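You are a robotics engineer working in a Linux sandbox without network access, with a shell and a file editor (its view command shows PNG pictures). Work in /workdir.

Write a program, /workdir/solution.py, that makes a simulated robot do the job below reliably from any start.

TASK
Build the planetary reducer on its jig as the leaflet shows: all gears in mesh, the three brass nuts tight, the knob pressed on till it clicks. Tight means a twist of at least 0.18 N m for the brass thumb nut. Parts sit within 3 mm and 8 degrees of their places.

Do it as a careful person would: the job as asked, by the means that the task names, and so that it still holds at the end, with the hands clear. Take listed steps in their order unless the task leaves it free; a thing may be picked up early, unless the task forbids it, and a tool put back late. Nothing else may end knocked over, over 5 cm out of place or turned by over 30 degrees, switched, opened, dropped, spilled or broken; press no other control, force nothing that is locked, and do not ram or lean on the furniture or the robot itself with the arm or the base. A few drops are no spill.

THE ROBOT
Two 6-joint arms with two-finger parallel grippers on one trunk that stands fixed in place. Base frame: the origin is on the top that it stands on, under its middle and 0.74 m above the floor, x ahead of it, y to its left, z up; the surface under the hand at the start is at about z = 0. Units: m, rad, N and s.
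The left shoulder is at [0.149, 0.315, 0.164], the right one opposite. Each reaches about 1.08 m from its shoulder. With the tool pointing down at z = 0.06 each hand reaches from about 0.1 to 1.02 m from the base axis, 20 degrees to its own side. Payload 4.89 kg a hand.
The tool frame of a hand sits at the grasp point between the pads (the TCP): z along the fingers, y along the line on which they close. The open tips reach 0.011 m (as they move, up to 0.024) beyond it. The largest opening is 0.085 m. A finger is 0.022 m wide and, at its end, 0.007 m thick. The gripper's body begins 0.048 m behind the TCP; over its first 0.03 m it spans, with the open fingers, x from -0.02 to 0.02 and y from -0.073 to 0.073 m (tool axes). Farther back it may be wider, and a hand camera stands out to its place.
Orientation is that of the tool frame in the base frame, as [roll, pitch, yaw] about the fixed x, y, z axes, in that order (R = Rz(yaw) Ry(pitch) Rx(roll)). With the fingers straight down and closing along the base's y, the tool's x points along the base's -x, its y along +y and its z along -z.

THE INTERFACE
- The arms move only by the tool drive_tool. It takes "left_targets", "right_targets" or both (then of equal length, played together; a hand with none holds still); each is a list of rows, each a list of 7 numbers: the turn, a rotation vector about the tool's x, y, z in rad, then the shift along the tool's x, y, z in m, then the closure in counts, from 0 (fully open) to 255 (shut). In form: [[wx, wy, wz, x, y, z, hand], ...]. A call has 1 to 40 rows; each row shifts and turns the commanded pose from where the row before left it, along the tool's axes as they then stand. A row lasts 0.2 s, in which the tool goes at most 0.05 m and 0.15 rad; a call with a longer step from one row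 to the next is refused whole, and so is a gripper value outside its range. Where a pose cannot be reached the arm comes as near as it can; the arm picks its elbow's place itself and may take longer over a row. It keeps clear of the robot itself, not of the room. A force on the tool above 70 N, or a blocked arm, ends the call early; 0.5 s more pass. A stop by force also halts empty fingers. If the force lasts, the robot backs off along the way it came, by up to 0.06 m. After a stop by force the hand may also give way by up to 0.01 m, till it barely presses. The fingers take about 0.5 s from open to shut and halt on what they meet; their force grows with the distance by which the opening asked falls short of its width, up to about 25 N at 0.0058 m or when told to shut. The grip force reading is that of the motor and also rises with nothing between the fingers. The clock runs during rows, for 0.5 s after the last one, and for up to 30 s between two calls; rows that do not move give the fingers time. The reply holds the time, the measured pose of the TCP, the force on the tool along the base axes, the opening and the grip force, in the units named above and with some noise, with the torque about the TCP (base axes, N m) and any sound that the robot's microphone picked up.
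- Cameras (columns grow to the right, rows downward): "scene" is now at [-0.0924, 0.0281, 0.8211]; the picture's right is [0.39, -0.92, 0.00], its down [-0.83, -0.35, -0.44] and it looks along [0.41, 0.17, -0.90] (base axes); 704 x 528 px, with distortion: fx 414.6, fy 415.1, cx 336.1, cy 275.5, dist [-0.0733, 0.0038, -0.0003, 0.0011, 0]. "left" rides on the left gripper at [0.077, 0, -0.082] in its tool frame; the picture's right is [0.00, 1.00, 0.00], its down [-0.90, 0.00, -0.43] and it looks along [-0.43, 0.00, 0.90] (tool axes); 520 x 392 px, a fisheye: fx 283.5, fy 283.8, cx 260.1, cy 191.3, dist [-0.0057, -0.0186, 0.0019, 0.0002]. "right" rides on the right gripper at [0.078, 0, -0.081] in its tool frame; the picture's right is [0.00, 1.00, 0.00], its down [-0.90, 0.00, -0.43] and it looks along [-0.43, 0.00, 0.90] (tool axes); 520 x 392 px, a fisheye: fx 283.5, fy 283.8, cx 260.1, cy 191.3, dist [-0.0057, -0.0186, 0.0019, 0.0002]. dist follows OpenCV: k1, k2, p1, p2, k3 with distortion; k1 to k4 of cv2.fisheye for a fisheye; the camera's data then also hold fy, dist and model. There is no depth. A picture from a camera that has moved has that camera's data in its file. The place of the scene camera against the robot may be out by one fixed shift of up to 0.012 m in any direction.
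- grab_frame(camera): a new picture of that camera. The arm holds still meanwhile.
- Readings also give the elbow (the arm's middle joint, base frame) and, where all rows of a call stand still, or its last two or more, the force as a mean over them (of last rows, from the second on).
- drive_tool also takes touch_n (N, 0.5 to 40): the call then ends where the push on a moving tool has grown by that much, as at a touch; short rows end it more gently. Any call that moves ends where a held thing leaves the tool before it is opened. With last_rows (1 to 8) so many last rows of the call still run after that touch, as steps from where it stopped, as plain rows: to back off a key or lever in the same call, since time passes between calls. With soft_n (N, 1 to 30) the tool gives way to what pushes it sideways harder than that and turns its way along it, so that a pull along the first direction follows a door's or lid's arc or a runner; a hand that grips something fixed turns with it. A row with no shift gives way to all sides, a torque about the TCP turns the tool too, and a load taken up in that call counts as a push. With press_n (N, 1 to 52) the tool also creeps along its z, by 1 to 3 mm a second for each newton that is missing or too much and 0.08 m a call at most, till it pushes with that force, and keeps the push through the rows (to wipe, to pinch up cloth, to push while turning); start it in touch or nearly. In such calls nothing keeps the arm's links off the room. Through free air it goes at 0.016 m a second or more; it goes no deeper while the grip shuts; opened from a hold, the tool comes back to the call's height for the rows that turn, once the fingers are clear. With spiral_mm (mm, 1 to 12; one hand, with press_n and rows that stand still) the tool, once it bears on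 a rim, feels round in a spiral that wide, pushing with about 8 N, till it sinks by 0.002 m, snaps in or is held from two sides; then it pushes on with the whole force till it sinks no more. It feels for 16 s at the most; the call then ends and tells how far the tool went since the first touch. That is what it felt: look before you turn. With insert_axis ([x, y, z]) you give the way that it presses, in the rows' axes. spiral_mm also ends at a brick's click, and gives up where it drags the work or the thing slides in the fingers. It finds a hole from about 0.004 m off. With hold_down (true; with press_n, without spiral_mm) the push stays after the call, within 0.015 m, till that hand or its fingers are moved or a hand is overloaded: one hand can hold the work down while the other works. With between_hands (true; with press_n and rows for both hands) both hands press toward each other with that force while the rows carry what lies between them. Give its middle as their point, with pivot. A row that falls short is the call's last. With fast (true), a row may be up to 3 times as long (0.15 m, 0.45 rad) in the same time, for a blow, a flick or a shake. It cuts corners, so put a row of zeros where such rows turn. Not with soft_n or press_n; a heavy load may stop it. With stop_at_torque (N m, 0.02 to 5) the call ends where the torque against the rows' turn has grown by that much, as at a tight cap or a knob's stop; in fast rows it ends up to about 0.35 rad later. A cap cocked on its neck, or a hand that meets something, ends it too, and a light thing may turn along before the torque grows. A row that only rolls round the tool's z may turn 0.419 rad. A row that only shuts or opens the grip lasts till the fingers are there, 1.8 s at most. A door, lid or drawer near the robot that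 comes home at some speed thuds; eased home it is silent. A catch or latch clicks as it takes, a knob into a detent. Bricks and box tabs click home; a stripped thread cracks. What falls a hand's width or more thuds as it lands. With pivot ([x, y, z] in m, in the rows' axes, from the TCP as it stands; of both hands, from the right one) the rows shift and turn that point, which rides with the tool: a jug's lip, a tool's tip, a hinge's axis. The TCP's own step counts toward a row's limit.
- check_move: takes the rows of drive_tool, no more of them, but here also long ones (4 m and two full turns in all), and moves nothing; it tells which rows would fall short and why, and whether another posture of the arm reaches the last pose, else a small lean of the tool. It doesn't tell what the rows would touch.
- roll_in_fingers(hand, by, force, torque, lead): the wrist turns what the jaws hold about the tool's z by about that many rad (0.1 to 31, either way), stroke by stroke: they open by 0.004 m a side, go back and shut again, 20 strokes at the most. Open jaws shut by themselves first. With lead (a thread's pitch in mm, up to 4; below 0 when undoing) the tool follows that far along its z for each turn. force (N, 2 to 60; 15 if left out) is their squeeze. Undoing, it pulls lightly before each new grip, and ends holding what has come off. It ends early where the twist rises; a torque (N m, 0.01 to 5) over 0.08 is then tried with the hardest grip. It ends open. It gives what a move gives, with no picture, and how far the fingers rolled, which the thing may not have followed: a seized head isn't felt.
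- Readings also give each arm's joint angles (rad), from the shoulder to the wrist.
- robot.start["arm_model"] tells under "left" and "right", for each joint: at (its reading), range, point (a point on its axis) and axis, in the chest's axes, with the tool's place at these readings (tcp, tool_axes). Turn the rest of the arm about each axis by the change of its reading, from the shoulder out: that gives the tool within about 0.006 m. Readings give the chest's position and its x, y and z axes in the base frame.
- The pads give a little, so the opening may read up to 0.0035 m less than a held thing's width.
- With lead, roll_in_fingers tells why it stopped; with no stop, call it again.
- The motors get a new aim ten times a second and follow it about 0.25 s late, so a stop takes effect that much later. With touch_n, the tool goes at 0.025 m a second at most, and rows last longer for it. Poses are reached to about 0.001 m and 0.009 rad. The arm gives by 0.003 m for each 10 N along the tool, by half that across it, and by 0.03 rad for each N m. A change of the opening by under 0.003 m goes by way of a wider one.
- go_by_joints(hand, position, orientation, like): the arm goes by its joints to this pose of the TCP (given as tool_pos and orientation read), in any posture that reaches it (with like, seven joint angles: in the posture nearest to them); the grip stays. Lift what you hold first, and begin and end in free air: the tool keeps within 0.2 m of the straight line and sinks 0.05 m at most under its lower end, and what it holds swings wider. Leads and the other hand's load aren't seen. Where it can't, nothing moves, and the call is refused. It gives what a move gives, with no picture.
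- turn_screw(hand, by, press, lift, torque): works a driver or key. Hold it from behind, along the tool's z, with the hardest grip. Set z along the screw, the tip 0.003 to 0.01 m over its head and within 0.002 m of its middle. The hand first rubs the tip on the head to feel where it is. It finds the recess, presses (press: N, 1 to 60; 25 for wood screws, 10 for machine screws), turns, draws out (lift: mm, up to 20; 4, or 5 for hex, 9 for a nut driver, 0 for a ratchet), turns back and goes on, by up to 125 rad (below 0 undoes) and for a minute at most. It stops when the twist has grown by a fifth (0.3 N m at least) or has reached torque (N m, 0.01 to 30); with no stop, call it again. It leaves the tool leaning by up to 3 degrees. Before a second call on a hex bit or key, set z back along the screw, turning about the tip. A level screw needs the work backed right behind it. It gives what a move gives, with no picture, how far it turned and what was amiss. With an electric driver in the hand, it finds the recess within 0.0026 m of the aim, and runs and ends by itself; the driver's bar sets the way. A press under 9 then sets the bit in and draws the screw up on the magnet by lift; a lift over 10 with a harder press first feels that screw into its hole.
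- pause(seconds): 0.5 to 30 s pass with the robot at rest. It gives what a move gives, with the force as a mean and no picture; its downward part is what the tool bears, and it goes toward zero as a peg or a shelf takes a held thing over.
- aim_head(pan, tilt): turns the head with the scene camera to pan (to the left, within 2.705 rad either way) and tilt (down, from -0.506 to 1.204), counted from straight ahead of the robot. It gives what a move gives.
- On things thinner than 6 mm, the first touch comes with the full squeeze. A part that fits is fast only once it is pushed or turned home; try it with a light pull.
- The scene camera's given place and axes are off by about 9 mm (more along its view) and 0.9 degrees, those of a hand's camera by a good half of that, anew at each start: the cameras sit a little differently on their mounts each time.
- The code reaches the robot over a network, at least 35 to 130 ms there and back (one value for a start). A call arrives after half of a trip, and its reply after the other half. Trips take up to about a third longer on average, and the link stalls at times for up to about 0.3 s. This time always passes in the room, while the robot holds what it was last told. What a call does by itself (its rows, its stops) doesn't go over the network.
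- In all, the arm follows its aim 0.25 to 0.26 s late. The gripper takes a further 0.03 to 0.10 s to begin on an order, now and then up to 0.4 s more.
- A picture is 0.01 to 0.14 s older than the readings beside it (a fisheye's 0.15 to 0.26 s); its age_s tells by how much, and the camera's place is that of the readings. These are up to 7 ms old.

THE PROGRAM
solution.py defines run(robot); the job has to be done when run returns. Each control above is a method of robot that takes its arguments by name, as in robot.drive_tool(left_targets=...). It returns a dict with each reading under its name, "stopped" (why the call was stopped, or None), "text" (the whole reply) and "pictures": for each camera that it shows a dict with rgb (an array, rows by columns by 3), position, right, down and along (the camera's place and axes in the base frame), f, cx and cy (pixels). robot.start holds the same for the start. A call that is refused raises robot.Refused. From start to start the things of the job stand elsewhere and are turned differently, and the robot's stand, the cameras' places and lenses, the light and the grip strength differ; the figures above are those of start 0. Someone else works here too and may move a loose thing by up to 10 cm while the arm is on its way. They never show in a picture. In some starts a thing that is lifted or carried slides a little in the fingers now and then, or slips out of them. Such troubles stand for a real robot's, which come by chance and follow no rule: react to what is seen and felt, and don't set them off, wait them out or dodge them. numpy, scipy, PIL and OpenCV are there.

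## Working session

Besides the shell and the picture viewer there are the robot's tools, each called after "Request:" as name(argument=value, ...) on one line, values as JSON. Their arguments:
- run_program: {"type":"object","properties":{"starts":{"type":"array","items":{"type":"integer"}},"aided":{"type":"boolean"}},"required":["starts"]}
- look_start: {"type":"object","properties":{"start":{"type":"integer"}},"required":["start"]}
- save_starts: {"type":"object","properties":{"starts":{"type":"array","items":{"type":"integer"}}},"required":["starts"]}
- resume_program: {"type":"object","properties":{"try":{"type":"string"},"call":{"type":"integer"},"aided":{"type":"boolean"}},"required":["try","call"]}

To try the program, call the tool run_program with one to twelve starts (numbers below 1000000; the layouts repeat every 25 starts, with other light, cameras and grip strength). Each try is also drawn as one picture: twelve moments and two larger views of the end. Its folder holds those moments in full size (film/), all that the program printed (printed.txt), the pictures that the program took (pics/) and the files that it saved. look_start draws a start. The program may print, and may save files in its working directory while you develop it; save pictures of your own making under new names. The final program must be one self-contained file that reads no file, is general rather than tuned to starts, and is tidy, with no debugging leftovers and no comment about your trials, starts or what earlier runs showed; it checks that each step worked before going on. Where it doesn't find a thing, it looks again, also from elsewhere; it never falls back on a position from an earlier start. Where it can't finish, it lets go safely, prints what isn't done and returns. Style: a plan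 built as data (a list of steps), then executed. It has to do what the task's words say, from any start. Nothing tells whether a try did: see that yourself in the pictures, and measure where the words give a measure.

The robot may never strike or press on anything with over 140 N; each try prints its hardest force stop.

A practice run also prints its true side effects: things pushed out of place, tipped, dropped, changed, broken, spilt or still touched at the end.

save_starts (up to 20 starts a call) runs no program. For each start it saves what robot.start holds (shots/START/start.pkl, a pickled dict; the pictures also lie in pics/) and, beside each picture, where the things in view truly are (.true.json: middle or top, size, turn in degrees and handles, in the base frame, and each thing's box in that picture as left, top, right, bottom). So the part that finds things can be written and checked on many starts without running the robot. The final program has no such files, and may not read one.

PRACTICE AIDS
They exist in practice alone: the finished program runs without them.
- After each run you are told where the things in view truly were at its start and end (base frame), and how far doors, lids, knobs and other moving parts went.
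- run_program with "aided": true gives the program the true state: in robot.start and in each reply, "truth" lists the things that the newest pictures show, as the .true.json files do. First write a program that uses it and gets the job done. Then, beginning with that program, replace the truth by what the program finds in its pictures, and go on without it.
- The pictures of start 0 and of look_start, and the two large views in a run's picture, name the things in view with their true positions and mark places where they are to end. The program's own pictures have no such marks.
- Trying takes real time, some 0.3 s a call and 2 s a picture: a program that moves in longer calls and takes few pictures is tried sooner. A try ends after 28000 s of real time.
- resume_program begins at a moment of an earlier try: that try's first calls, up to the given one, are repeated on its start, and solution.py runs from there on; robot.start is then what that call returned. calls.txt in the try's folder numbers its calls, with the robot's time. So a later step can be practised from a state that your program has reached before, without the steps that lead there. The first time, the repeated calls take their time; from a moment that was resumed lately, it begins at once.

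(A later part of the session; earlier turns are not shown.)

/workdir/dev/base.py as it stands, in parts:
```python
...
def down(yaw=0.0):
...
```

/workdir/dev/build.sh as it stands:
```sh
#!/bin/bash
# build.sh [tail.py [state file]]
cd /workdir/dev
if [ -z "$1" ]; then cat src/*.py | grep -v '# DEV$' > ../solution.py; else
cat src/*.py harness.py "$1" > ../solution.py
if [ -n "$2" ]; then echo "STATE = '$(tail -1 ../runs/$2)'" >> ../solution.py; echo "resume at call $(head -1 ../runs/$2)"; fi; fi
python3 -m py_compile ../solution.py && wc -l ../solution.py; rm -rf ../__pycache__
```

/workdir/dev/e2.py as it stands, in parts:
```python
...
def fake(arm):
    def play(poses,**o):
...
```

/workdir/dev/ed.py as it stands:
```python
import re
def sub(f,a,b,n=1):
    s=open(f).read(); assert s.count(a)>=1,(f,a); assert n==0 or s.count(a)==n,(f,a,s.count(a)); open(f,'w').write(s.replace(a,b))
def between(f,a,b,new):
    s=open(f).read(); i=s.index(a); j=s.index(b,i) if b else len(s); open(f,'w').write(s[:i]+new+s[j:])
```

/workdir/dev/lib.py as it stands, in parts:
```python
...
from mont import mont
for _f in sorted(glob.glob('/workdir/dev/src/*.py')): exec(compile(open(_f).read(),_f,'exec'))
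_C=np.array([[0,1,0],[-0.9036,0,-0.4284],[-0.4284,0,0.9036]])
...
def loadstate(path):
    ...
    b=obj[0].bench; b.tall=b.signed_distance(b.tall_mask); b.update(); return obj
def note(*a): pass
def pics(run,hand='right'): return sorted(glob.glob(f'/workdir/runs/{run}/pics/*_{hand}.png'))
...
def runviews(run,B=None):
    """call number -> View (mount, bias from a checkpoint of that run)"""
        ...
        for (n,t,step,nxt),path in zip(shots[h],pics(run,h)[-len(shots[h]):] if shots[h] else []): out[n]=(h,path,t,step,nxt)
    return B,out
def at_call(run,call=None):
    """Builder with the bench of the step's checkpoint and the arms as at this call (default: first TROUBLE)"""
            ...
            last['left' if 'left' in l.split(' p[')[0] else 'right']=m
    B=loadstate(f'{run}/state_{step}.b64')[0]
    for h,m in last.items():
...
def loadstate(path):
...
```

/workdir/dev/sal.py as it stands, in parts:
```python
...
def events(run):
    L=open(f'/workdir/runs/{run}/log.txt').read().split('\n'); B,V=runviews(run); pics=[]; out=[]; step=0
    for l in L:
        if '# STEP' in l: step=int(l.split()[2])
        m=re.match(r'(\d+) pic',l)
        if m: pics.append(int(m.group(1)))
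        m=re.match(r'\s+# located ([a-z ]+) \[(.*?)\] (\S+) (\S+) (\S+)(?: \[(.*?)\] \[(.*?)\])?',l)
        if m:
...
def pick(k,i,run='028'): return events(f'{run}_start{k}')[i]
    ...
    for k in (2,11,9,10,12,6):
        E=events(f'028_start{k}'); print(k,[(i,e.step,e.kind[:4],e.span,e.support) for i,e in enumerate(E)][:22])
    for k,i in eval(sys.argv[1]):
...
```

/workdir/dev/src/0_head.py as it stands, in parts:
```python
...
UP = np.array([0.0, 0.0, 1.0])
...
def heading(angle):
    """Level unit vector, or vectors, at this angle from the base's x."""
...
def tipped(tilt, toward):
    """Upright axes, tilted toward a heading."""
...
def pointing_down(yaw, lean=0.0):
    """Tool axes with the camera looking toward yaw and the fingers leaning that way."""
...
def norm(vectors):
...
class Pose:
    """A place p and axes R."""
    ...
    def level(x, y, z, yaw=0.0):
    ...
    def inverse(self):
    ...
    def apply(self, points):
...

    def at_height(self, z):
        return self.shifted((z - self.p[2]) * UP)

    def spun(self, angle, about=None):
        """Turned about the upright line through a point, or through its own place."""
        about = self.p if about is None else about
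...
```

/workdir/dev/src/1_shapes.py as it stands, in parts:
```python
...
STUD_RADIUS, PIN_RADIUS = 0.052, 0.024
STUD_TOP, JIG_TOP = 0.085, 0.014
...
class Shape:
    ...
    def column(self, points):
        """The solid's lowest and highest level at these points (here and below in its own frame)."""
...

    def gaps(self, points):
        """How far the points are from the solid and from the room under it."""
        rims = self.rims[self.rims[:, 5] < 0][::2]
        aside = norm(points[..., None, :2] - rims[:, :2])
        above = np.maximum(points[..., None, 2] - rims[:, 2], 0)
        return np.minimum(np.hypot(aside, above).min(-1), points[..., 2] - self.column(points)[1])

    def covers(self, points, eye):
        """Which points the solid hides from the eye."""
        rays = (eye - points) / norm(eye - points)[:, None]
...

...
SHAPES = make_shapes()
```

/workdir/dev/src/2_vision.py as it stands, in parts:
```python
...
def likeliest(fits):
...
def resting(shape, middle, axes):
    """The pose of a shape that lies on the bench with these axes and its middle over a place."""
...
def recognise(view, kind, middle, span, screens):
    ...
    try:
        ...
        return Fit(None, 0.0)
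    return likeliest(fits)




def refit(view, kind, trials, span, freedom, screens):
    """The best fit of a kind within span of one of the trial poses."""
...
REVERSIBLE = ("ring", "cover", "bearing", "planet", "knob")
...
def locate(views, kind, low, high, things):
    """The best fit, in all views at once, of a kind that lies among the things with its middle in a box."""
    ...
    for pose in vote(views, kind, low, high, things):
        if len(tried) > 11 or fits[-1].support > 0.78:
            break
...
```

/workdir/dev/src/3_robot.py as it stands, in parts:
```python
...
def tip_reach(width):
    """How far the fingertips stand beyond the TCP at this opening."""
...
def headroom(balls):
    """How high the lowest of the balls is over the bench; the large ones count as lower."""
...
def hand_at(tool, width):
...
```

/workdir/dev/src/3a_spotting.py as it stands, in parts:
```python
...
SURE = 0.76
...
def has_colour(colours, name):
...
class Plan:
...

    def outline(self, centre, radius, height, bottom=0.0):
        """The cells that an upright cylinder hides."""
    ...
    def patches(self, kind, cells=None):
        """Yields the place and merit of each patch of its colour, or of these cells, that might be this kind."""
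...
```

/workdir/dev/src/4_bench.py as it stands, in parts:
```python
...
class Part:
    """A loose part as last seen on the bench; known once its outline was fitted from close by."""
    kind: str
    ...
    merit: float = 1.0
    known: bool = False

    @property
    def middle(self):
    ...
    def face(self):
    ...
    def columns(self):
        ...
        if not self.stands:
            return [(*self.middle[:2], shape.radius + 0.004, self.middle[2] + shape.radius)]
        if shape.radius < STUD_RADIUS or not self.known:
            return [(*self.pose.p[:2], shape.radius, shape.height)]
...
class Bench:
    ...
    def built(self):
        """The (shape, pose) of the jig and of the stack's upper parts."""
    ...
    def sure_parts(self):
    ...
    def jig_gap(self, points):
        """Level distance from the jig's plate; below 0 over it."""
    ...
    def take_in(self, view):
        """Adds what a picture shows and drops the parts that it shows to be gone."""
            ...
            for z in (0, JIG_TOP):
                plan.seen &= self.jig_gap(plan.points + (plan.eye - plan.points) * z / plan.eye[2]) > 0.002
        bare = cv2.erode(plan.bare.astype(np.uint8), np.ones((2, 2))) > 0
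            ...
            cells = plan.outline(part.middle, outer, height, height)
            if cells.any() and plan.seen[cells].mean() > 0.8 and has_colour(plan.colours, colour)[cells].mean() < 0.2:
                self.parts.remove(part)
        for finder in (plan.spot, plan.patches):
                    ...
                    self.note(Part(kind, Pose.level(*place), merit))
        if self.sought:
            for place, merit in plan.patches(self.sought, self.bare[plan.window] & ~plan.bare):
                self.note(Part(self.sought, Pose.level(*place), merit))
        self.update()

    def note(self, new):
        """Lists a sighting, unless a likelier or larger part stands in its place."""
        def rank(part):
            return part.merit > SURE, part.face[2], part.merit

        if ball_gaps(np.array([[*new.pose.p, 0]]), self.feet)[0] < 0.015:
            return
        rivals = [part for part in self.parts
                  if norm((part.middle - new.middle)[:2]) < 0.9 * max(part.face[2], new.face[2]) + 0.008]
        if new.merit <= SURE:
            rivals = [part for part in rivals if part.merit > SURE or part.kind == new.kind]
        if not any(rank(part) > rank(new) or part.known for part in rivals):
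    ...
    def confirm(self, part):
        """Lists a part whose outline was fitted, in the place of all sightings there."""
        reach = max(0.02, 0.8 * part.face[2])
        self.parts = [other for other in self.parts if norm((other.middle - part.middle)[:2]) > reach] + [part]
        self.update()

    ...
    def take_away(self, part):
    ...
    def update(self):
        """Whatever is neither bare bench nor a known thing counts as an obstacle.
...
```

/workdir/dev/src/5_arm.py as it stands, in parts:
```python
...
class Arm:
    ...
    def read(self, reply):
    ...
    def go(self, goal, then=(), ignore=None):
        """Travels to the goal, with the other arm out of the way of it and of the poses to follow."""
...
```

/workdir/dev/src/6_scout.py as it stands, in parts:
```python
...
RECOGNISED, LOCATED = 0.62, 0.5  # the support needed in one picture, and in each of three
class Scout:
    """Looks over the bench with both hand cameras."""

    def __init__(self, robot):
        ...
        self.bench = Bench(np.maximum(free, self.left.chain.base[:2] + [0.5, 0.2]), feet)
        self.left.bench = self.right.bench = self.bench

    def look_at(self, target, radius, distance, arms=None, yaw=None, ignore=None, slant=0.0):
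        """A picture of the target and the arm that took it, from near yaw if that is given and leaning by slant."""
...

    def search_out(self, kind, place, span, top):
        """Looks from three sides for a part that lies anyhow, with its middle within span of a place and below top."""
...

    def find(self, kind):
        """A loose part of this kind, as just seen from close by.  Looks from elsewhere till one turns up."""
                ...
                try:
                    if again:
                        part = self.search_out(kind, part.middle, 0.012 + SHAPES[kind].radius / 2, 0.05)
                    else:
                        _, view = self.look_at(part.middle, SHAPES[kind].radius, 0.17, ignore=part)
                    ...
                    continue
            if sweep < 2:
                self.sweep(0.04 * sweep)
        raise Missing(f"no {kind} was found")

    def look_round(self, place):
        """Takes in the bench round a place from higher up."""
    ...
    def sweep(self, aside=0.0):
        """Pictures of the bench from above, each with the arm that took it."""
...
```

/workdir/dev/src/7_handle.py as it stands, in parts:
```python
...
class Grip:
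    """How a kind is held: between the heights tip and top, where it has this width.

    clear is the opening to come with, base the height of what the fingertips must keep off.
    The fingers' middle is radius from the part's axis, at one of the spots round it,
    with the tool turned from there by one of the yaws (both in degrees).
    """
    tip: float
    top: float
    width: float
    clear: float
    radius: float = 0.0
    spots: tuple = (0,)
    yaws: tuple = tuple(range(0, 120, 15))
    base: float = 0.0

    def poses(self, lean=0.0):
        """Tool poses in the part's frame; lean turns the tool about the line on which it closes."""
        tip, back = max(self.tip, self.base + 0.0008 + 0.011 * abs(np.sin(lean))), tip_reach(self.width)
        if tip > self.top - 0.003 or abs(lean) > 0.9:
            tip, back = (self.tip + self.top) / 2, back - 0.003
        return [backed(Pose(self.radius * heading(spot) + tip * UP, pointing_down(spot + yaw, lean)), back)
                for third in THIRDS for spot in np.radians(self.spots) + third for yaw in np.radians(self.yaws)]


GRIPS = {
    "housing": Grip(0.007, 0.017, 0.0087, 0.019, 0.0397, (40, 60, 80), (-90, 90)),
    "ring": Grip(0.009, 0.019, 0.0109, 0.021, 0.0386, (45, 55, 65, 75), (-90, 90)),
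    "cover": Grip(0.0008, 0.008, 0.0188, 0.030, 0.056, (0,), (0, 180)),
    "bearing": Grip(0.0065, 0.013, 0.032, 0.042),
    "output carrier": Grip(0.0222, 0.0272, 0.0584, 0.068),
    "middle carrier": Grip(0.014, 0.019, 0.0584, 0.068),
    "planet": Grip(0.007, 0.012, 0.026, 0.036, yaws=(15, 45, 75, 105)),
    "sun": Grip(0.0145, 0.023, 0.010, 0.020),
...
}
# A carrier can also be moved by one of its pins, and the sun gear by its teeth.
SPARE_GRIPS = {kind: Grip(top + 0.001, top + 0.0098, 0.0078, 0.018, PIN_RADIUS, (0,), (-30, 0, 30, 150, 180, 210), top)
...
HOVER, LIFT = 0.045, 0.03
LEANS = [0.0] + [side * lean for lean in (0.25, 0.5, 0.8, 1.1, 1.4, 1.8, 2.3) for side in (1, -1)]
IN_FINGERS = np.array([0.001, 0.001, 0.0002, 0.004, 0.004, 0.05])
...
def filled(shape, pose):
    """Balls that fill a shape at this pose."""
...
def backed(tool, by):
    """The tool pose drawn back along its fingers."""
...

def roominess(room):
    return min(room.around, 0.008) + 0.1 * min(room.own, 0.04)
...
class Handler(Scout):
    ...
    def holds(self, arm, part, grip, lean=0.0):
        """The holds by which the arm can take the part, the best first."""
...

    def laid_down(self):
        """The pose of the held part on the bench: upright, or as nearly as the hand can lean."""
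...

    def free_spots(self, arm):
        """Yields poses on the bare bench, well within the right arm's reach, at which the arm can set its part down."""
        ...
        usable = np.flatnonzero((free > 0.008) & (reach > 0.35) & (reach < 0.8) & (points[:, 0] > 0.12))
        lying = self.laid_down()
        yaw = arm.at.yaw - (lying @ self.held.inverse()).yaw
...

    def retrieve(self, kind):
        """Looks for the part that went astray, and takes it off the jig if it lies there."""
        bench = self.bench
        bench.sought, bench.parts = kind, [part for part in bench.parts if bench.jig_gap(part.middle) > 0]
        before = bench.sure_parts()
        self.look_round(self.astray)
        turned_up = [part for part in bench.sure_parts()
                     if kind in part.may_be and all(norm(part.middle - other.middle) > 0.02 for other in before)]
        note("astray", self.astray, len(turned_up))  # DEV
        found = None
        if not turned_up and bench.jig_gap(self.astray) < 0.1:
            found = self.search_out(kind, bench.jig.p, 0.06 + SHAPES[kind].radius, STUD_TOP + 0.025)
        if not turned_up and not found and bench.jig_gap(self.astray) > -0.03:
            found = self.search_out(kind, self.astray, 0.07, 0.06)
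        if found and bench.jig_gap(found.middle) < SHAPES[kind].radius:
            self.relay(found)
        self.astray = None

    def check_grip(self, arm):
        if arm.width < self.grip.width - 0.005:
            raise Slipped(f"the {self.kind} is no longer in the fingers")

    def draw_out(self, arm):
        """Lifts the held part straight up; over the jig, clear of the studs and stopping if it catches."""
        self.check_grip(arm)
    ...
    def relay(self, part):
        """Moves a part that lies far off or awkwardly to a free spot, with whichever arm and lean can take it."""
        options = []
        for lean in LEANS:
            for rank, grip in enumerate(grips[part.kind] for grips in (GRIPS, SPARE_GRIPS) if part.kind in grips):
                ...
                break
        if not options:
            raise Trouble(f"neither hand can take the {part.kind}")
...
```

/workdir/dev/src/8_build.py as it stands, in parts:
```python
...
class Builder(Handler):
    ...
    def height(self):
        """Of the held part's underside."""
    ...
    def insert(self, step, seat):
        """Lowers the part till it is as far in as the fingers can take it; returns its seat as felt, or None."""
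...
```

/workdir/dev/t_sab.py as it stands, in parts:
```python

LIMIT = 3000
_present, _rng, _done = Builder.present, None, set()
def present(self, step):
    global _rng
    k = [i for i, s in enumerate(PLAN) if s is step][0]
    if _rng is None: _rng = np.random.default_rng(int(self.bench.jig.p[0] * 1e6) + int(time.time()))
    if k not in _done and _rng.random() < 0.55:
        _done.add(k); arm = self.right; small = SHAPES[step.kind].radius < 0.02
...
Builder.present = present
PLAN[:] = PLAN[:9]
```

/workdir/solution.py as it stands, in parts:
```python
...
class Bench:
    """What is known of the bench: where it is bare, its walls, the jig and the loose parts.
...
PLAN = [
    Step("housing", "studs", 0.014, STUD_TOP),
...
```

```bash
cd /workdir; cp -r dev/src dev/src_028; cat > /tmp/p7.py <<'EOF'
import sys; sys.path.insert(0,'/workdir/dev')
from ed import *
S='/workdir/dev/src/'
between(S+'1_shapes.py','    def gaps(self, points):','    def covers(','''    def gaps(self, points):
        """How far the points are from the solid."""
        walls, z = self.rims[self.rims[:, 5] < 0][::2], points[..., 2]
        aside = norm(points[..., None, :2] - walls[:, :2])
        beyond = np.abs(z[..., None] - walls[:, 2] - walls[:, 5] / 2) + walls[:, 5] / 2
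        floor, roof = self.column(points)
        return np.minimum(np.hypot(aside, np.maximum(beyond, 0)).min(-1), np.maximum(z - roof, floor - z))

''')
sub(S+'2_vision.py','''    return likeliest(fits)




def refit''','''    return likeliest(fits)


def refit''')
sub(S+'2_vision.py','fits[-1].support > 0.78','fits[-1].support > 0.74')
# bench
sub(S+'4_bench.py','''    """A loose part as last seen on the bench; known once its outline was fitted from close by."""''','''    """A loose part as last seen; known once its outline was fitted from close by.

    A stray is anything that has turned up on the bare bench and is only taken for this kind.
    """''')
sub(S+'4_bench.py','''    known: bool = False
''','''    known: bool = False
    stray: bool = False
''')
sub(S+'4_bench.py','''            return [(*self.middle[:2], shape.radius + 0.004, self.middle[2] + shape.radius)]
''','''            rims = self.pose.apply(shape.rims[:, :3])
            rims = rims[np.argsort(-rims[:, 2])]
            cells, highest = np.unique(np.round(rims[:, :2] / 0.014) @ [1, 1j], return_index=True)
            return [(0.014 * cell.real, 0.014 * cell.imag, 0.01, top) for cell, top in zip(cells, rims[highest, 2])]
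''')
between(S+'4_bench.py','        if self.sought:\n','    def note(','''        if self.sought:
            self.note_strays(plan)
        self.update()

    def note_strays(self, plan):
        """Lists what hides bench that was bare, unless a known thing accounts for it."""
        fresh = self.bare[plan.window] & ~plan.bare
        for z in (0.01, 0.02, 0.035):
            fresh &= self.low[self.cells(plan.at_height(z))] > 0.002
        for part in self.sure_parts():
            fresh &= ~plan.outline(part.middle, SHAPES[part.kind].radius + 0.003, SHAPES[part.kind].height)
        for place, merit in plan.patches(self.sought, fresh):
            self.parts = [part for part in self.parts if not part.stray or norm(part.pose.p - place) > 0.02]
            self.parts.append(Part(self.sought, Pose.level(*place), merit, stray=True))

''')
sub(S+'4_bench.py','self.jig_gap(plan.points + (plan.eye - plan.points) * z / plan.eye[2]) > 0.002','self.jig_gap(plan.at_height(z)) > 0.002')
sub(S+'4_bench.py','''            if cells.any() and plan.seen[cells].mean() > 0.8 and has_colour(plan.colours, colour)[cells].mean() < 0.2:
                self.parts.remove(part)''','''            there = ~plan.bare if part.stray or not part.stands else has_colour(plan.colours, colour)
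            if cells.any() and plan.seen[cells].mean() > 0.8 and there[cells].mean() < 0.2:
                self.parts.remove(part)''')
sub(S+'3a_spotting.py','''    def outline(self, centre''','''    def at_height(self, z):
        """Where the lines of sight to the cells pass this height."""
        return self.points + (self.eye - self.points) * z / self.eye[2]

    def outline(self, centre''')
# scout
sub(S+'6_scout.py','''        self.left.bench = self.right.bench = self.bench
''','''        self.left.bench = self.right.bench = self.bench
        self.tumbled = set()
''')
sub(S+'6_scout.py','''    """Looks over the bench with both hand cameras."""''','''    """Looks over the bench with both hand cameras.  tumbled holds the kinds of which one may lie upside down."""''')
between(S+'6_scout.py','    def search_out(','    def find(','''    def search_out(self, kind, place, span, top=0.06):
        """Looks from three sides for a part that lies anyhow, with its middle within span of a place and below top."""
        bench, target, first = self.bench, place * [1, 1, 0] + top / 3 * UP, self.right.aim.yaw + np.pi
        bench.parts = [part for part in bench.parts if kind not in part.may_be or norm((part.middle - place)[:2]) > 0.02]
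        views = [self.look_at(target, span, 0.15 + span / 2, yaw=first + turn, ignore=bench.jig, slant=0.3)[1]
                 for turn in THIRDS]
        things = bench.built() + [(SHAPES[part.kind], part.pose) for part in bench.sure_parts()
                                  if norm(part.middle - place) < span + 0.05]
        corner = place * [1, 1, 0] - [span, span, 0]
        found = locate(views, kind, corner, corner + [2 * span, 2 * span, top], things)
        note("located", kind, np.round(corner + [span, span, 0], 4).tolist(), span, top, found.support, *([found.pose.p, found.pose.R[:, 2]] if found.pose else []))  # DEV
        if found.support < LOCATED:
            return None
        part = Part(kind, found.pose, known=True)
        bench.confirm(part)
        return part

    def search_at(self, part, kind):
        """Searches out a kind where a part was sighted."""
        return self.search_out(kind, part.middle, 0.012 + SHAPES[kind].radius * (0.9 if part.stray else 0.5))

    def search_jig(self, kind):
        return self.search_out(kind, self.bench.jig.p, 0.06 + SHAPES[kind].radius, STUD_TOP + 0.025)

''')
sub(S+'6_scout.py','''                    if again:
                        part = self.search_out(kind, part.middle, 0.012 + SHAPES[kind].radius / 2, 0.05)
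''','''                    if again or not part.known and (part.stray or kind in self.tumbled):
                        part = self.search_at(part, kind)
''')
sub(S+'6_scout.py','''            if sweep < 2:
                self.sweep(0.04 * sweep)
''','''            part = sweep and self.search_jig(kind)
            if part:
                return part
            if sweep < 2:
                self.sweep(0.04 * sweep)
''')
sub(S+'4_bench.py','''        reach = max(0.02, 0.8 * part.face[2])
        self.parts = [other for other in self.parts if norm((other.middle - part.middle)[:2]) > reach] + [part]
''','''        def stays(other):
            under = other.merit > SURE and other.kind != part.kind and not part.stands and part.face[2] > 0.03
            return under or norm((other.middle - part.middle)[:2]) > max(0.02, 0.8 * part.face[2])

        self.parts = [*filter(stays, self.parts), part]
''')
# handler
between(S+'7_handle.py','    clear is the opening','GRIPS = {','''    clear is the opening to come with, base the height of what the fingertips must keep off.
    The fingers' middle is radius from the part's axis, at one of the spots round it,
    with the tool turned from there by one of the yaws (both in degrees).
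    corner takes it with the fingertips' lower corners alone, which need less room.
    """
    tip: float
    top: float
    width: float
    clear: float
    radius: float = 0.0
    spots: tuple = (0,)
    yaws: tuple = tuple(range(0, 120, 15))
    base: float = 0.0
    corner: bool = False

    def poses(self, lean=0.0):
        """Tool poses in the part's frame; lean turns the tool about the line on which it closes."""
        tip = max(self.tip, self.base + 0.0008 + 0.011 * abs(np.sin(lean)))
        touch = tip_reach(self.width) * UP
        if self.corner:
            if not 0.4 < abs(lean) < 1.2:
                return []
            tip, touch[0] = self.tip, 0.01 * np.sign(lean)
        elif tip > self.top - 0.003 or abs(lean) > 0.9:
            tip, touch = (self.tip + self.top) / 2, touch - 0.003 * UP
        return [Pose(self.radius * heading(spot) + tip * UP, pointing_down(spot + yaw, lean)) @ Pose.level(*-touch)
                for third in THIRDS for spot in np.radians(self.spots) + third for yaw in np.radians(self.yaws)]


''')
between(S+'7_handle.py','# A carrier can also be','Hold = ','''# For moving a part that lies awkwardly: by an ear, by a pin, by the teeth or with the fingers' corners.
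SPARE_GRIPS = {
    "housing": Grip(0.0008, 0.010, 0.0188, 0.030, 0.056, (0,), (0, 180)),
    "ring": Grip(0.009, 0.019, 0.0188, 0.030, 0.056, (0,), (0, 180)),
    "bearing": Grip(0.0065, 0.013, 0.032, 0.038, corner=True),
    "output carrier": Grip(0.0282, 0.037, 0.0078, 0.018, PIN_RADIUS, (0,), (-30, 0, 30, 150, 180, 210), 0.0272),
    "middle carrier": Grip(0.020, 0.0288, 0.0078, 0.018, PIN_RADIUS, (0,), (-30, 0, 30, 150, 180, 210), 0.019),
    "planet": Grip(0.0065, 0.012, 0.026, 0.031, yaws=tuple(range(0, 120, 10)), corner=True),
    "sun": Grip(0.004, 0.012, 0.026, 0.036),
}
''')
sub(S+'7_handle.py','1.4, 1.8, 2.3) for','1.4, 1.8, 2.25, 2.7) for')
sub(S+'7_handle.py','''def roominess(room):''','''def laid_down(kind, held, width):
    """The pose on the bench of a part so held: upright, or as nearly as the hand can lean.

    Where that would not let it fall the right way up, it stays upside down.
    """
    fingers = held.R[2]
    slant, toward = np.arccos(np.clip(-fingers[2], -1, 1)), np.arctan2(fingers[1], fingers[0])
    for tilt in [max(0.0, slant - most) for most in (1.15, 0.85, 0.55, 0.25) if slant - most < 1.3]:
        pose = resting(SHAPES[kind], np.zeros(3), tipped(tilt, toward))
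        if headroom(hand_at(pose @ held.inverse(), width)) > -0.001:
            return pose
    return resting(SHAPES[kind], np.zeros(3), tipped(np.pi if slant > 2.2 else slant, toward))


def roominess(room):''')
between(S+'7_handle.py','    def laid_down(self):','    def free_spots','')
sub(S+'7_handle.py','lying = self.laid_down()','lying = laid_down(self.kind, self.held, self.grip.width)')
between(S+'7_handle.py','    def retrieve(self, kind):','    def check_grip','''    def retrieve(self, kind):
        """Looks for the part that went astray, however it lies, and stands it on the bench again."""
        bench, found = self.bench, None
        bench.sought = kind
        bench.parts = [part for part in bench.parts if bench.jig_gap(part.middle) > 0 and not part.stray and part.stands]
        self.tumbled |= {kind} - set(REVERSIBLE)
        before = [part.middle for part in bench.sure_parts()]
        for _ in range(2):
            self.look_round(self.astray)
            new = [part for part in bench.parts if kind in part.may_be and (part.stray or part.merit > SURE)
                   and all(norm(part.middle - place) > 0.012 for place in before)]
            note("astray", self.astray, [(np.round(part.middle[:2], 3).tolist(), round(part.merit, 2)) for part in new])  # DEV
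            for part in sorted(new, key=lambda part: norm(part.middle - self.astray) - part.merit)[:2]:
                found = found or self.search_at(part, kind)
            if not found and bench.jig_gap(self.astray) < 0.12:
                found = self.search_jig(kind)
            if found:
                break
        found = found or self.search_out(kind, self.astray, 0.07)
        if found and not found.stands:
            self.relay(found)
        self.astray = None

''')
between(S+'7_handle.py','        options = []\n        for lean in LEANS','        if not options:','''        def worth(hold):
            tilt = laid_down(part.kind, hold.pose.inverse(), hold.grip.width).tilt
            return hold.merit - 0.004 * abs(lean) - 0.003 * tilt - 0.002 * (hold.grip is not GRIPS[part.kind])

        options, grips = [], [grips[part.kind] for grips in (GRIPS, SPARE_GRIPS) if part.kind in grips]
        for lean in LEANS:
            options += [(worth(hold), arm, hold) for grip in grips for arm in (self.right, self.left)
                        for hold in self.holds(arm, part, grip, lean)[:3]]
            if any(merit > 0.004 for merit, _, _ in options):
                break
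''')
EOF
python3 /tmp/p7.py && dev/build.sh t_sab.py && cat > dev/e9.py <<'EOF'
from sal import *
import lib
# strays in the look_round views of run 028
for k in (2,11,9,10,12,6):
    run=f'028_start{k}'; L=open(f'/workdir/runs/{run}/log.txt').read().split('\n'); B0,V=runviews(run); step=0; seen=set()
    for i,l in enumerate(L):
        if '# STEP' in l: step=int(l.split()[2]); kind=' '.join(l.split()[3:])
        m=re.match(r'(\d+) pic',l)
        if m: n=int(m.group(1))
        if '# astray' in l and step not in seen:
            seen.add(step); B=loadstate(f'{run}/state_{step}.b64')[0]; b=B.bench; b.sought=kind
            ex=[x for x in L[:i] if '# examine '+kind in x and x.count('[')>=3][-1]; p=np.array(re.findall(r'\[(.*?)\]',ex)[1].split(),float)
            part=min(b.parts,key=lambda q:norm((q.pose.p-p)[:2])); b.take_away(part)
            before=[q.middle for q in b.sure_parts()]; b.take_in(V[n])
            new=[q for q in b.parts if kind in q.may_be and (q.stray or q.merit>SURE) and all(norm(q.middle-x)>0.012 for x in before)]
            nxt=next((x for x in L[i:] if '# located' in x or '# examine' in x),'')
            print(k,step,kind,n,l.split('astray')[1][:24],[(q.middle[:2].round(3).tolist(),round(q.merit,2),q.stray) for q in new],'|',re.sub(r'\s+',' ',nxt)[-62:])
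EOF
dev/py e9.py
```

```text
2341 ../solution.py
2 0 housing 51  [0.3215 0.0771 0.1163]  [] |  0.0] 0.12 0.11 0.24 [0.2946 0.0816 0.0355] [ 0.04 -0.02 -1. ]
11 0 housing 54  [0.3133 0.2855 0.1122]  [] |  0.0] 0.12 0.11 0.44 [0.3186 0.2922 0.0566] [ 0.14 0.99 -0.02]
9 1 bearing 77  [0.231  0.2642 0.1406]  [([0.141, 0.265], 0.76, True)] | 799, 0.0] 0.08 0.11 0.56 [0.294 0.182 0.003] [-0.1 -0.22 0.97]
9 2 output carrier 214  [0.2891 0.1812 0.1073]  [([0.212, 0.325], 1.0, False)] | 0.09 0.11 0.73 [0.2893 0.1838 0.0314] [ 0.5536 -0.6486 0.5223]
9 3 ring 291  [0.2592 0.5008 0.0876]  [([0.249, 0.447], 0.86, False), ([0.134, 0.266], 0.4, True)] | 2487 0.4472 0. ] {'ring': 0.83} [0.2465 0.4466 0. ] [6.49 0. ]
9 6 planet 493  [0.2709 0.1816 0.1131]  [([0.365, -0.002], 0.48, True)] | ] 0.07 0.11 0.7 [0.278 0.1803 0.0444] [ 0.1895 -0.5146 0.8362]
10 1 bearing 97  [0.358  0.2732 0.1395]  [([0.494, 0.296], 0.5, True)] | 0.08 0.11 0.46 [0.2931 0.2856 0.0075] [ 0.1525 -0.4796 0.8641]
10 4 planet 271  [0.262  0.2809 0.1387]  [([0.091, 0.36], 0.37, True)] | 0.2799, 0.0] 0.07 0.11 0.74 [0.3088 0.2971 0.0375] [-0. 0. 1.]
12 0 housing 52  [0.2476 0.119  0.1141]  [] | , 0.0] 0.12 0.11 0.37 [0.2353 0.1779 0.0277] [-0.1 0.24 -0.97]
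6 0 housing 53  [0.311  0.1955 0.1093]  [([0.334, 0.151], 0.47, True)] | , 0.0] 0.12 0.11 0.3 [0.3307 0.1589 0.023 ] [ 0.05 0.27 -0.96]
```

```bash
cd /workdir; cat > dev/e10.py <<'EOF'
from e8 import *
import e2, lib
cases=eval(sys.argv[1])
for a in cases:
    e=pick(*a[:2])
    if len(a)>2: e.place=np.array([*a[2],0]); e.span=a[3]; e.top=0.06
    B,vs,f,things=run(e)
    if not f.pose: continue
    lib.note=lambda *a: print('   ',*a)
    A,_=at_call(e.run,e.calls[-1]); B.left,B.right=A.left,A.right; B.left.bench=B.right.bench=B.bench; B.tumbled=set()
    e2.fake(B.left); e2.fake(B.right)
    part=Part(e.kind,f.pose,1.0,True); B.bench.confirm(part)
    def pk(arm,part,hold):
        g=part.pose@hold.pose; arm.width=hold.grip.clear; print('    world lean',round(np.degrees(np.pi-g.tilt)),'corner',hold.grip.corner); arm.go(backed(g,HOVER),[g],part); arm.play([g.at_height(0.17)])
        B.kind,B.grip,B.held,B.holder=part.kind,hold.grip,hold.pose.inverse(),arm; arm.cargo=filled(SHAPES[part.kind],B.held); B.bench.take_away(part)
        print('    laid',round(laid_down(B.kind,B.held,B.grip.width).tilt,2))
    B.pick=pk; B.measure=lambda a:1
    for x in (B.left,B.right): x.settle=lambda *x,**k:False; x.set_opening=lambda w:1
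    t=time.time()
    try: B.relay(part)
    except Trouble as x: print('    TROUBLE',x)
    print('    %.0fs'%(time.time()-t),flush=True)
EOF
dev/py sal.py "[]" 2>/dev/null | cut -c1-420
(dev/py e10.py "[(2,0),(11,0)]" > /tmp/o1 2>&1 &) ; dev/py e10.py "[(12,0),(6,0,(0.334,0.151),0.066)]" > /tmp/o2 2>&1; sleep 20; cat /tmp/o1 /tmp/o2 | grep -v ' play '
```

```text
2 [(0, 0, 'hous', 0.12, 0.24)]
11 [(0, 0, 'hous', 0.12, 0.44), (1, 0, 'hous', 0.04, 0.27)]
9 [(0, 1, 'bear', 0.08, 0.56), (1, 1, 'bear', 0.08, 0.39), (2, 1, 'bear', 0.07, 0.31), (3, 1, 'bear', 0.02, 0.66), (4, 2, 'outp', 0.09, 0.73), (5, 2, 'outp', 0.09, 0.68), (6, 3, 'ring', 0.12, 0.44), (7, 3, 'ring', 0.07, 0.22), (8, 6, 'plan', 0.07, 0.7), (9, 6, 'plan', 0.07, 0.71), (10, 6, 'plan', 0.07, 0.82), (11, 6, 'plan', 0.07, 0.84), (12, 6, 'plan', 0.07, 0.82), (13, 6, 'plan', 0.07, 0.82), (14, 6, 'plan', 0.07, 
10 [(0, 1, 'bear', 0.08, 0.46), (1, 1, 'bear', 0.07, 0.36), (2, 4, 'plan', 0.07, 0.74), (3, 4, 'plan', 0.07, 0.76), (4, 4, 'plan', 0.07, 0.77), (5, 4, 'plan', 0.07, 0.78), (6, 4, 'plan', 0.07, 0.71), (7, 4, 'plan', 0.07, 0.74), (8, 4, 'plan', 0.07, 0.65), (9, 4, 'plan', 0.07, 0.74), (10, 4, 'plan', 0.07, 0.72), (11, 4, 'plan', 0.07, 0.72), (12, 4, 'plan', 0.07, 0.72)]
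12 [(0, 0, 'hous', 0.12, 0.37), (1, 0, 'hous', 0.07, 0.81), (2, 0, 'hous', 0.12, 0.37), (3, 0, 'hous', 0.07, 0.84), (4, 0, 'hous', 0.12, 0.79), (5, 0, 'hous', 0.12, 0.43), (6, 0, 'hous', 0.07, 0.53), (7, 0, 'hous', 0.12, 0.38), (8, 0, 'hous', 0.07, 0.86), (9, 0, 'hous', 0.12, 0.79), (10, 0, 'hous', 0.12, 0.78), (11, 0, 'hous', 0.12, 0.77), (12, 0, 'hous', 0.12, 0.74), (13, 0, 'hous', 0.12, 0.82), (14, 0, 'hous', 0.12
6 [(0, 0, 'hous', 0.12, 0.3), (1, 0, 'hous', 0.07, 0.85)]
start2 housing 0.12 was 0.24 now 0.74 [0.296 0.08  0.031] [-0.  0. -1.] rank 1 / 2 33s
    relay left -0.008572751496607729 128.91550390443524 0.0188
    world lean 51 corner False
    laid 1.1
    1s
start12 housing 0.12 was 0.37 now 0.75 [0.235 0.179 0.016] [ 0.05 -0.03  1.  ] rank 0 / 1 31s
    relay left 0.011509192744440837 0.0 0.0087
    world lean 3 corner False
    laid 0.0
    1s
start6 housing 0.066 was 0.3 now 0.81 [0.33  0.147 0.025] [-0.1   0.16 -0.98] rank 0 / 1 10s
    relay left -0.01112964202168712 154.69860468532227 0.0188
    world lean 15 corner False
    laid 3.14
    1s
```

```bash
cd /workdir; sleep 30; cat /tmp/o1 | grep -v ' play ' | tail -6;  (dev/py e10.py "[(9,8),(9,11),(9,3,(0.141,0.265),0.026),(9,6,(0.365,-0.002),0.024)]" > /tmp/o1 2>&1 &) ; dev/py e10.py "[(10,2),(10,6),(10,0)]" > /tmp/o2 2>&1; sleep 25; cat /tmp/o1 /tmp/o2 | grep -v ' play '
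```

```text
    1s
start11 housing 0.12 was 0.44 now 0.76 [0.319 0.292 0.058] [0.15 0.99 0.  ] rank 0 / 1 33s
    relay right 0.002303352235398316 80.21409131831524 0.0188
    world lean 12 corner False
    laid 0.25
    1s
start9 planet 0.07 was 0.7 now 0.69 [0.278 0.18  0.044] [ 0.19 -0.51  0.84] rank 1 / 12 10s
    relay right 0.0009444148005709188 14.323944878270538 0.026
    world lean 19 corner False
    laid 0.0
    3s
start9 planet 0.07 was 0.84 now 0.84 [0.275 0.179 0.037] [0.01 0.   1.  ] rank 0 / 1 8s
    relay right -0.0013302671143540115 45.836623610465836 0.026
    world lean 46 corner True
    laid 0.0
    5s
start9 bearing 0.026 was 0.66 now 0.59 [0.145 0.256 0.015] [0.06 1.   0.01] rank 0 / 12 5s
    relay right 0.0020727838567373264 80.21409131831524 0.032
    world lean 11 corner False
    laid 0.85
    2s
start9 ring 0.024 was 0.44 now 0.00 rank 0 / 5 14s
start10 planet 0.07 was 0.74 now 0.74 [0.309 0.297 0.037] [-0.  0.  1.] rank 0 / 12 10s
    relay left 8.233379530607661e-05 28.64788975654116 0.026
    world lean 29 corner True
    laid 0.0
    4s
start10 planet 0.07 was 0.71 now 0.71 [0.309 0.297 0.037] [-0.  0.  1.] rank 0 / 12 11s
    relay left -0.0003248278531957616 28.64788975654116 0.026
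    world lean 29 corner True
    laid 0.0
    4s
start10 bearing 0.08 was 0.46 now 0.38 [0.293 0.28  0.019] [-0.08  0.11  0.99] rank 9 / 12 9s
    relay right 0.006484862329112332 0.0 0.032
    world lean 8 corner False
    laid 0.0
    1s
```

```bash
cd /workdir; cat > /tmp/p8.py <<'EOF'
import sys; sys.path.insert(0,'/workdir/dev')
from ed import *
f='/workdir/dev/t_sab.py'
sub(f,'LIMIT = 3000','LIMIT = 8500')
sub(f,"    global _rng\n","    global _rng, _which\n")
sub(f,"    if _rng is None: _rng = np.random.default_rng(int(self.bench.jig.p[0] * 1e6) + int(time.time()))\n    if k not in _done and _rng.random() < 0.55:","    if _rng is None: _rng = np.random.default_rng(int(self.bench.jig.p[0] * 1e6) + int(time.time())); _which = WHICH(_rng); note('WHICH', _which)\n    if k not in _done and k in _which:")
sub(f,"PLAN[:] = PLAN[:9]\n","WHICH = lambda r: [int(r.choice([7, 8, 10, 11, 12, 12, 13])), int(r.choice([15, 16])), 17]\n")
sub('/workdir/dev/lib.py',"    return B\n_ls","    B.__dict__.setdefault('tumbled',set())\n    return B\n_ls")
EOF
python3 /tmp/p8.py; dev/build.sh t_sab.py; python3 -m pyflakes solution.py 2>&1 | head
```

```text
2341 ../solution.py
python3.13: No module named pyflakes
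```

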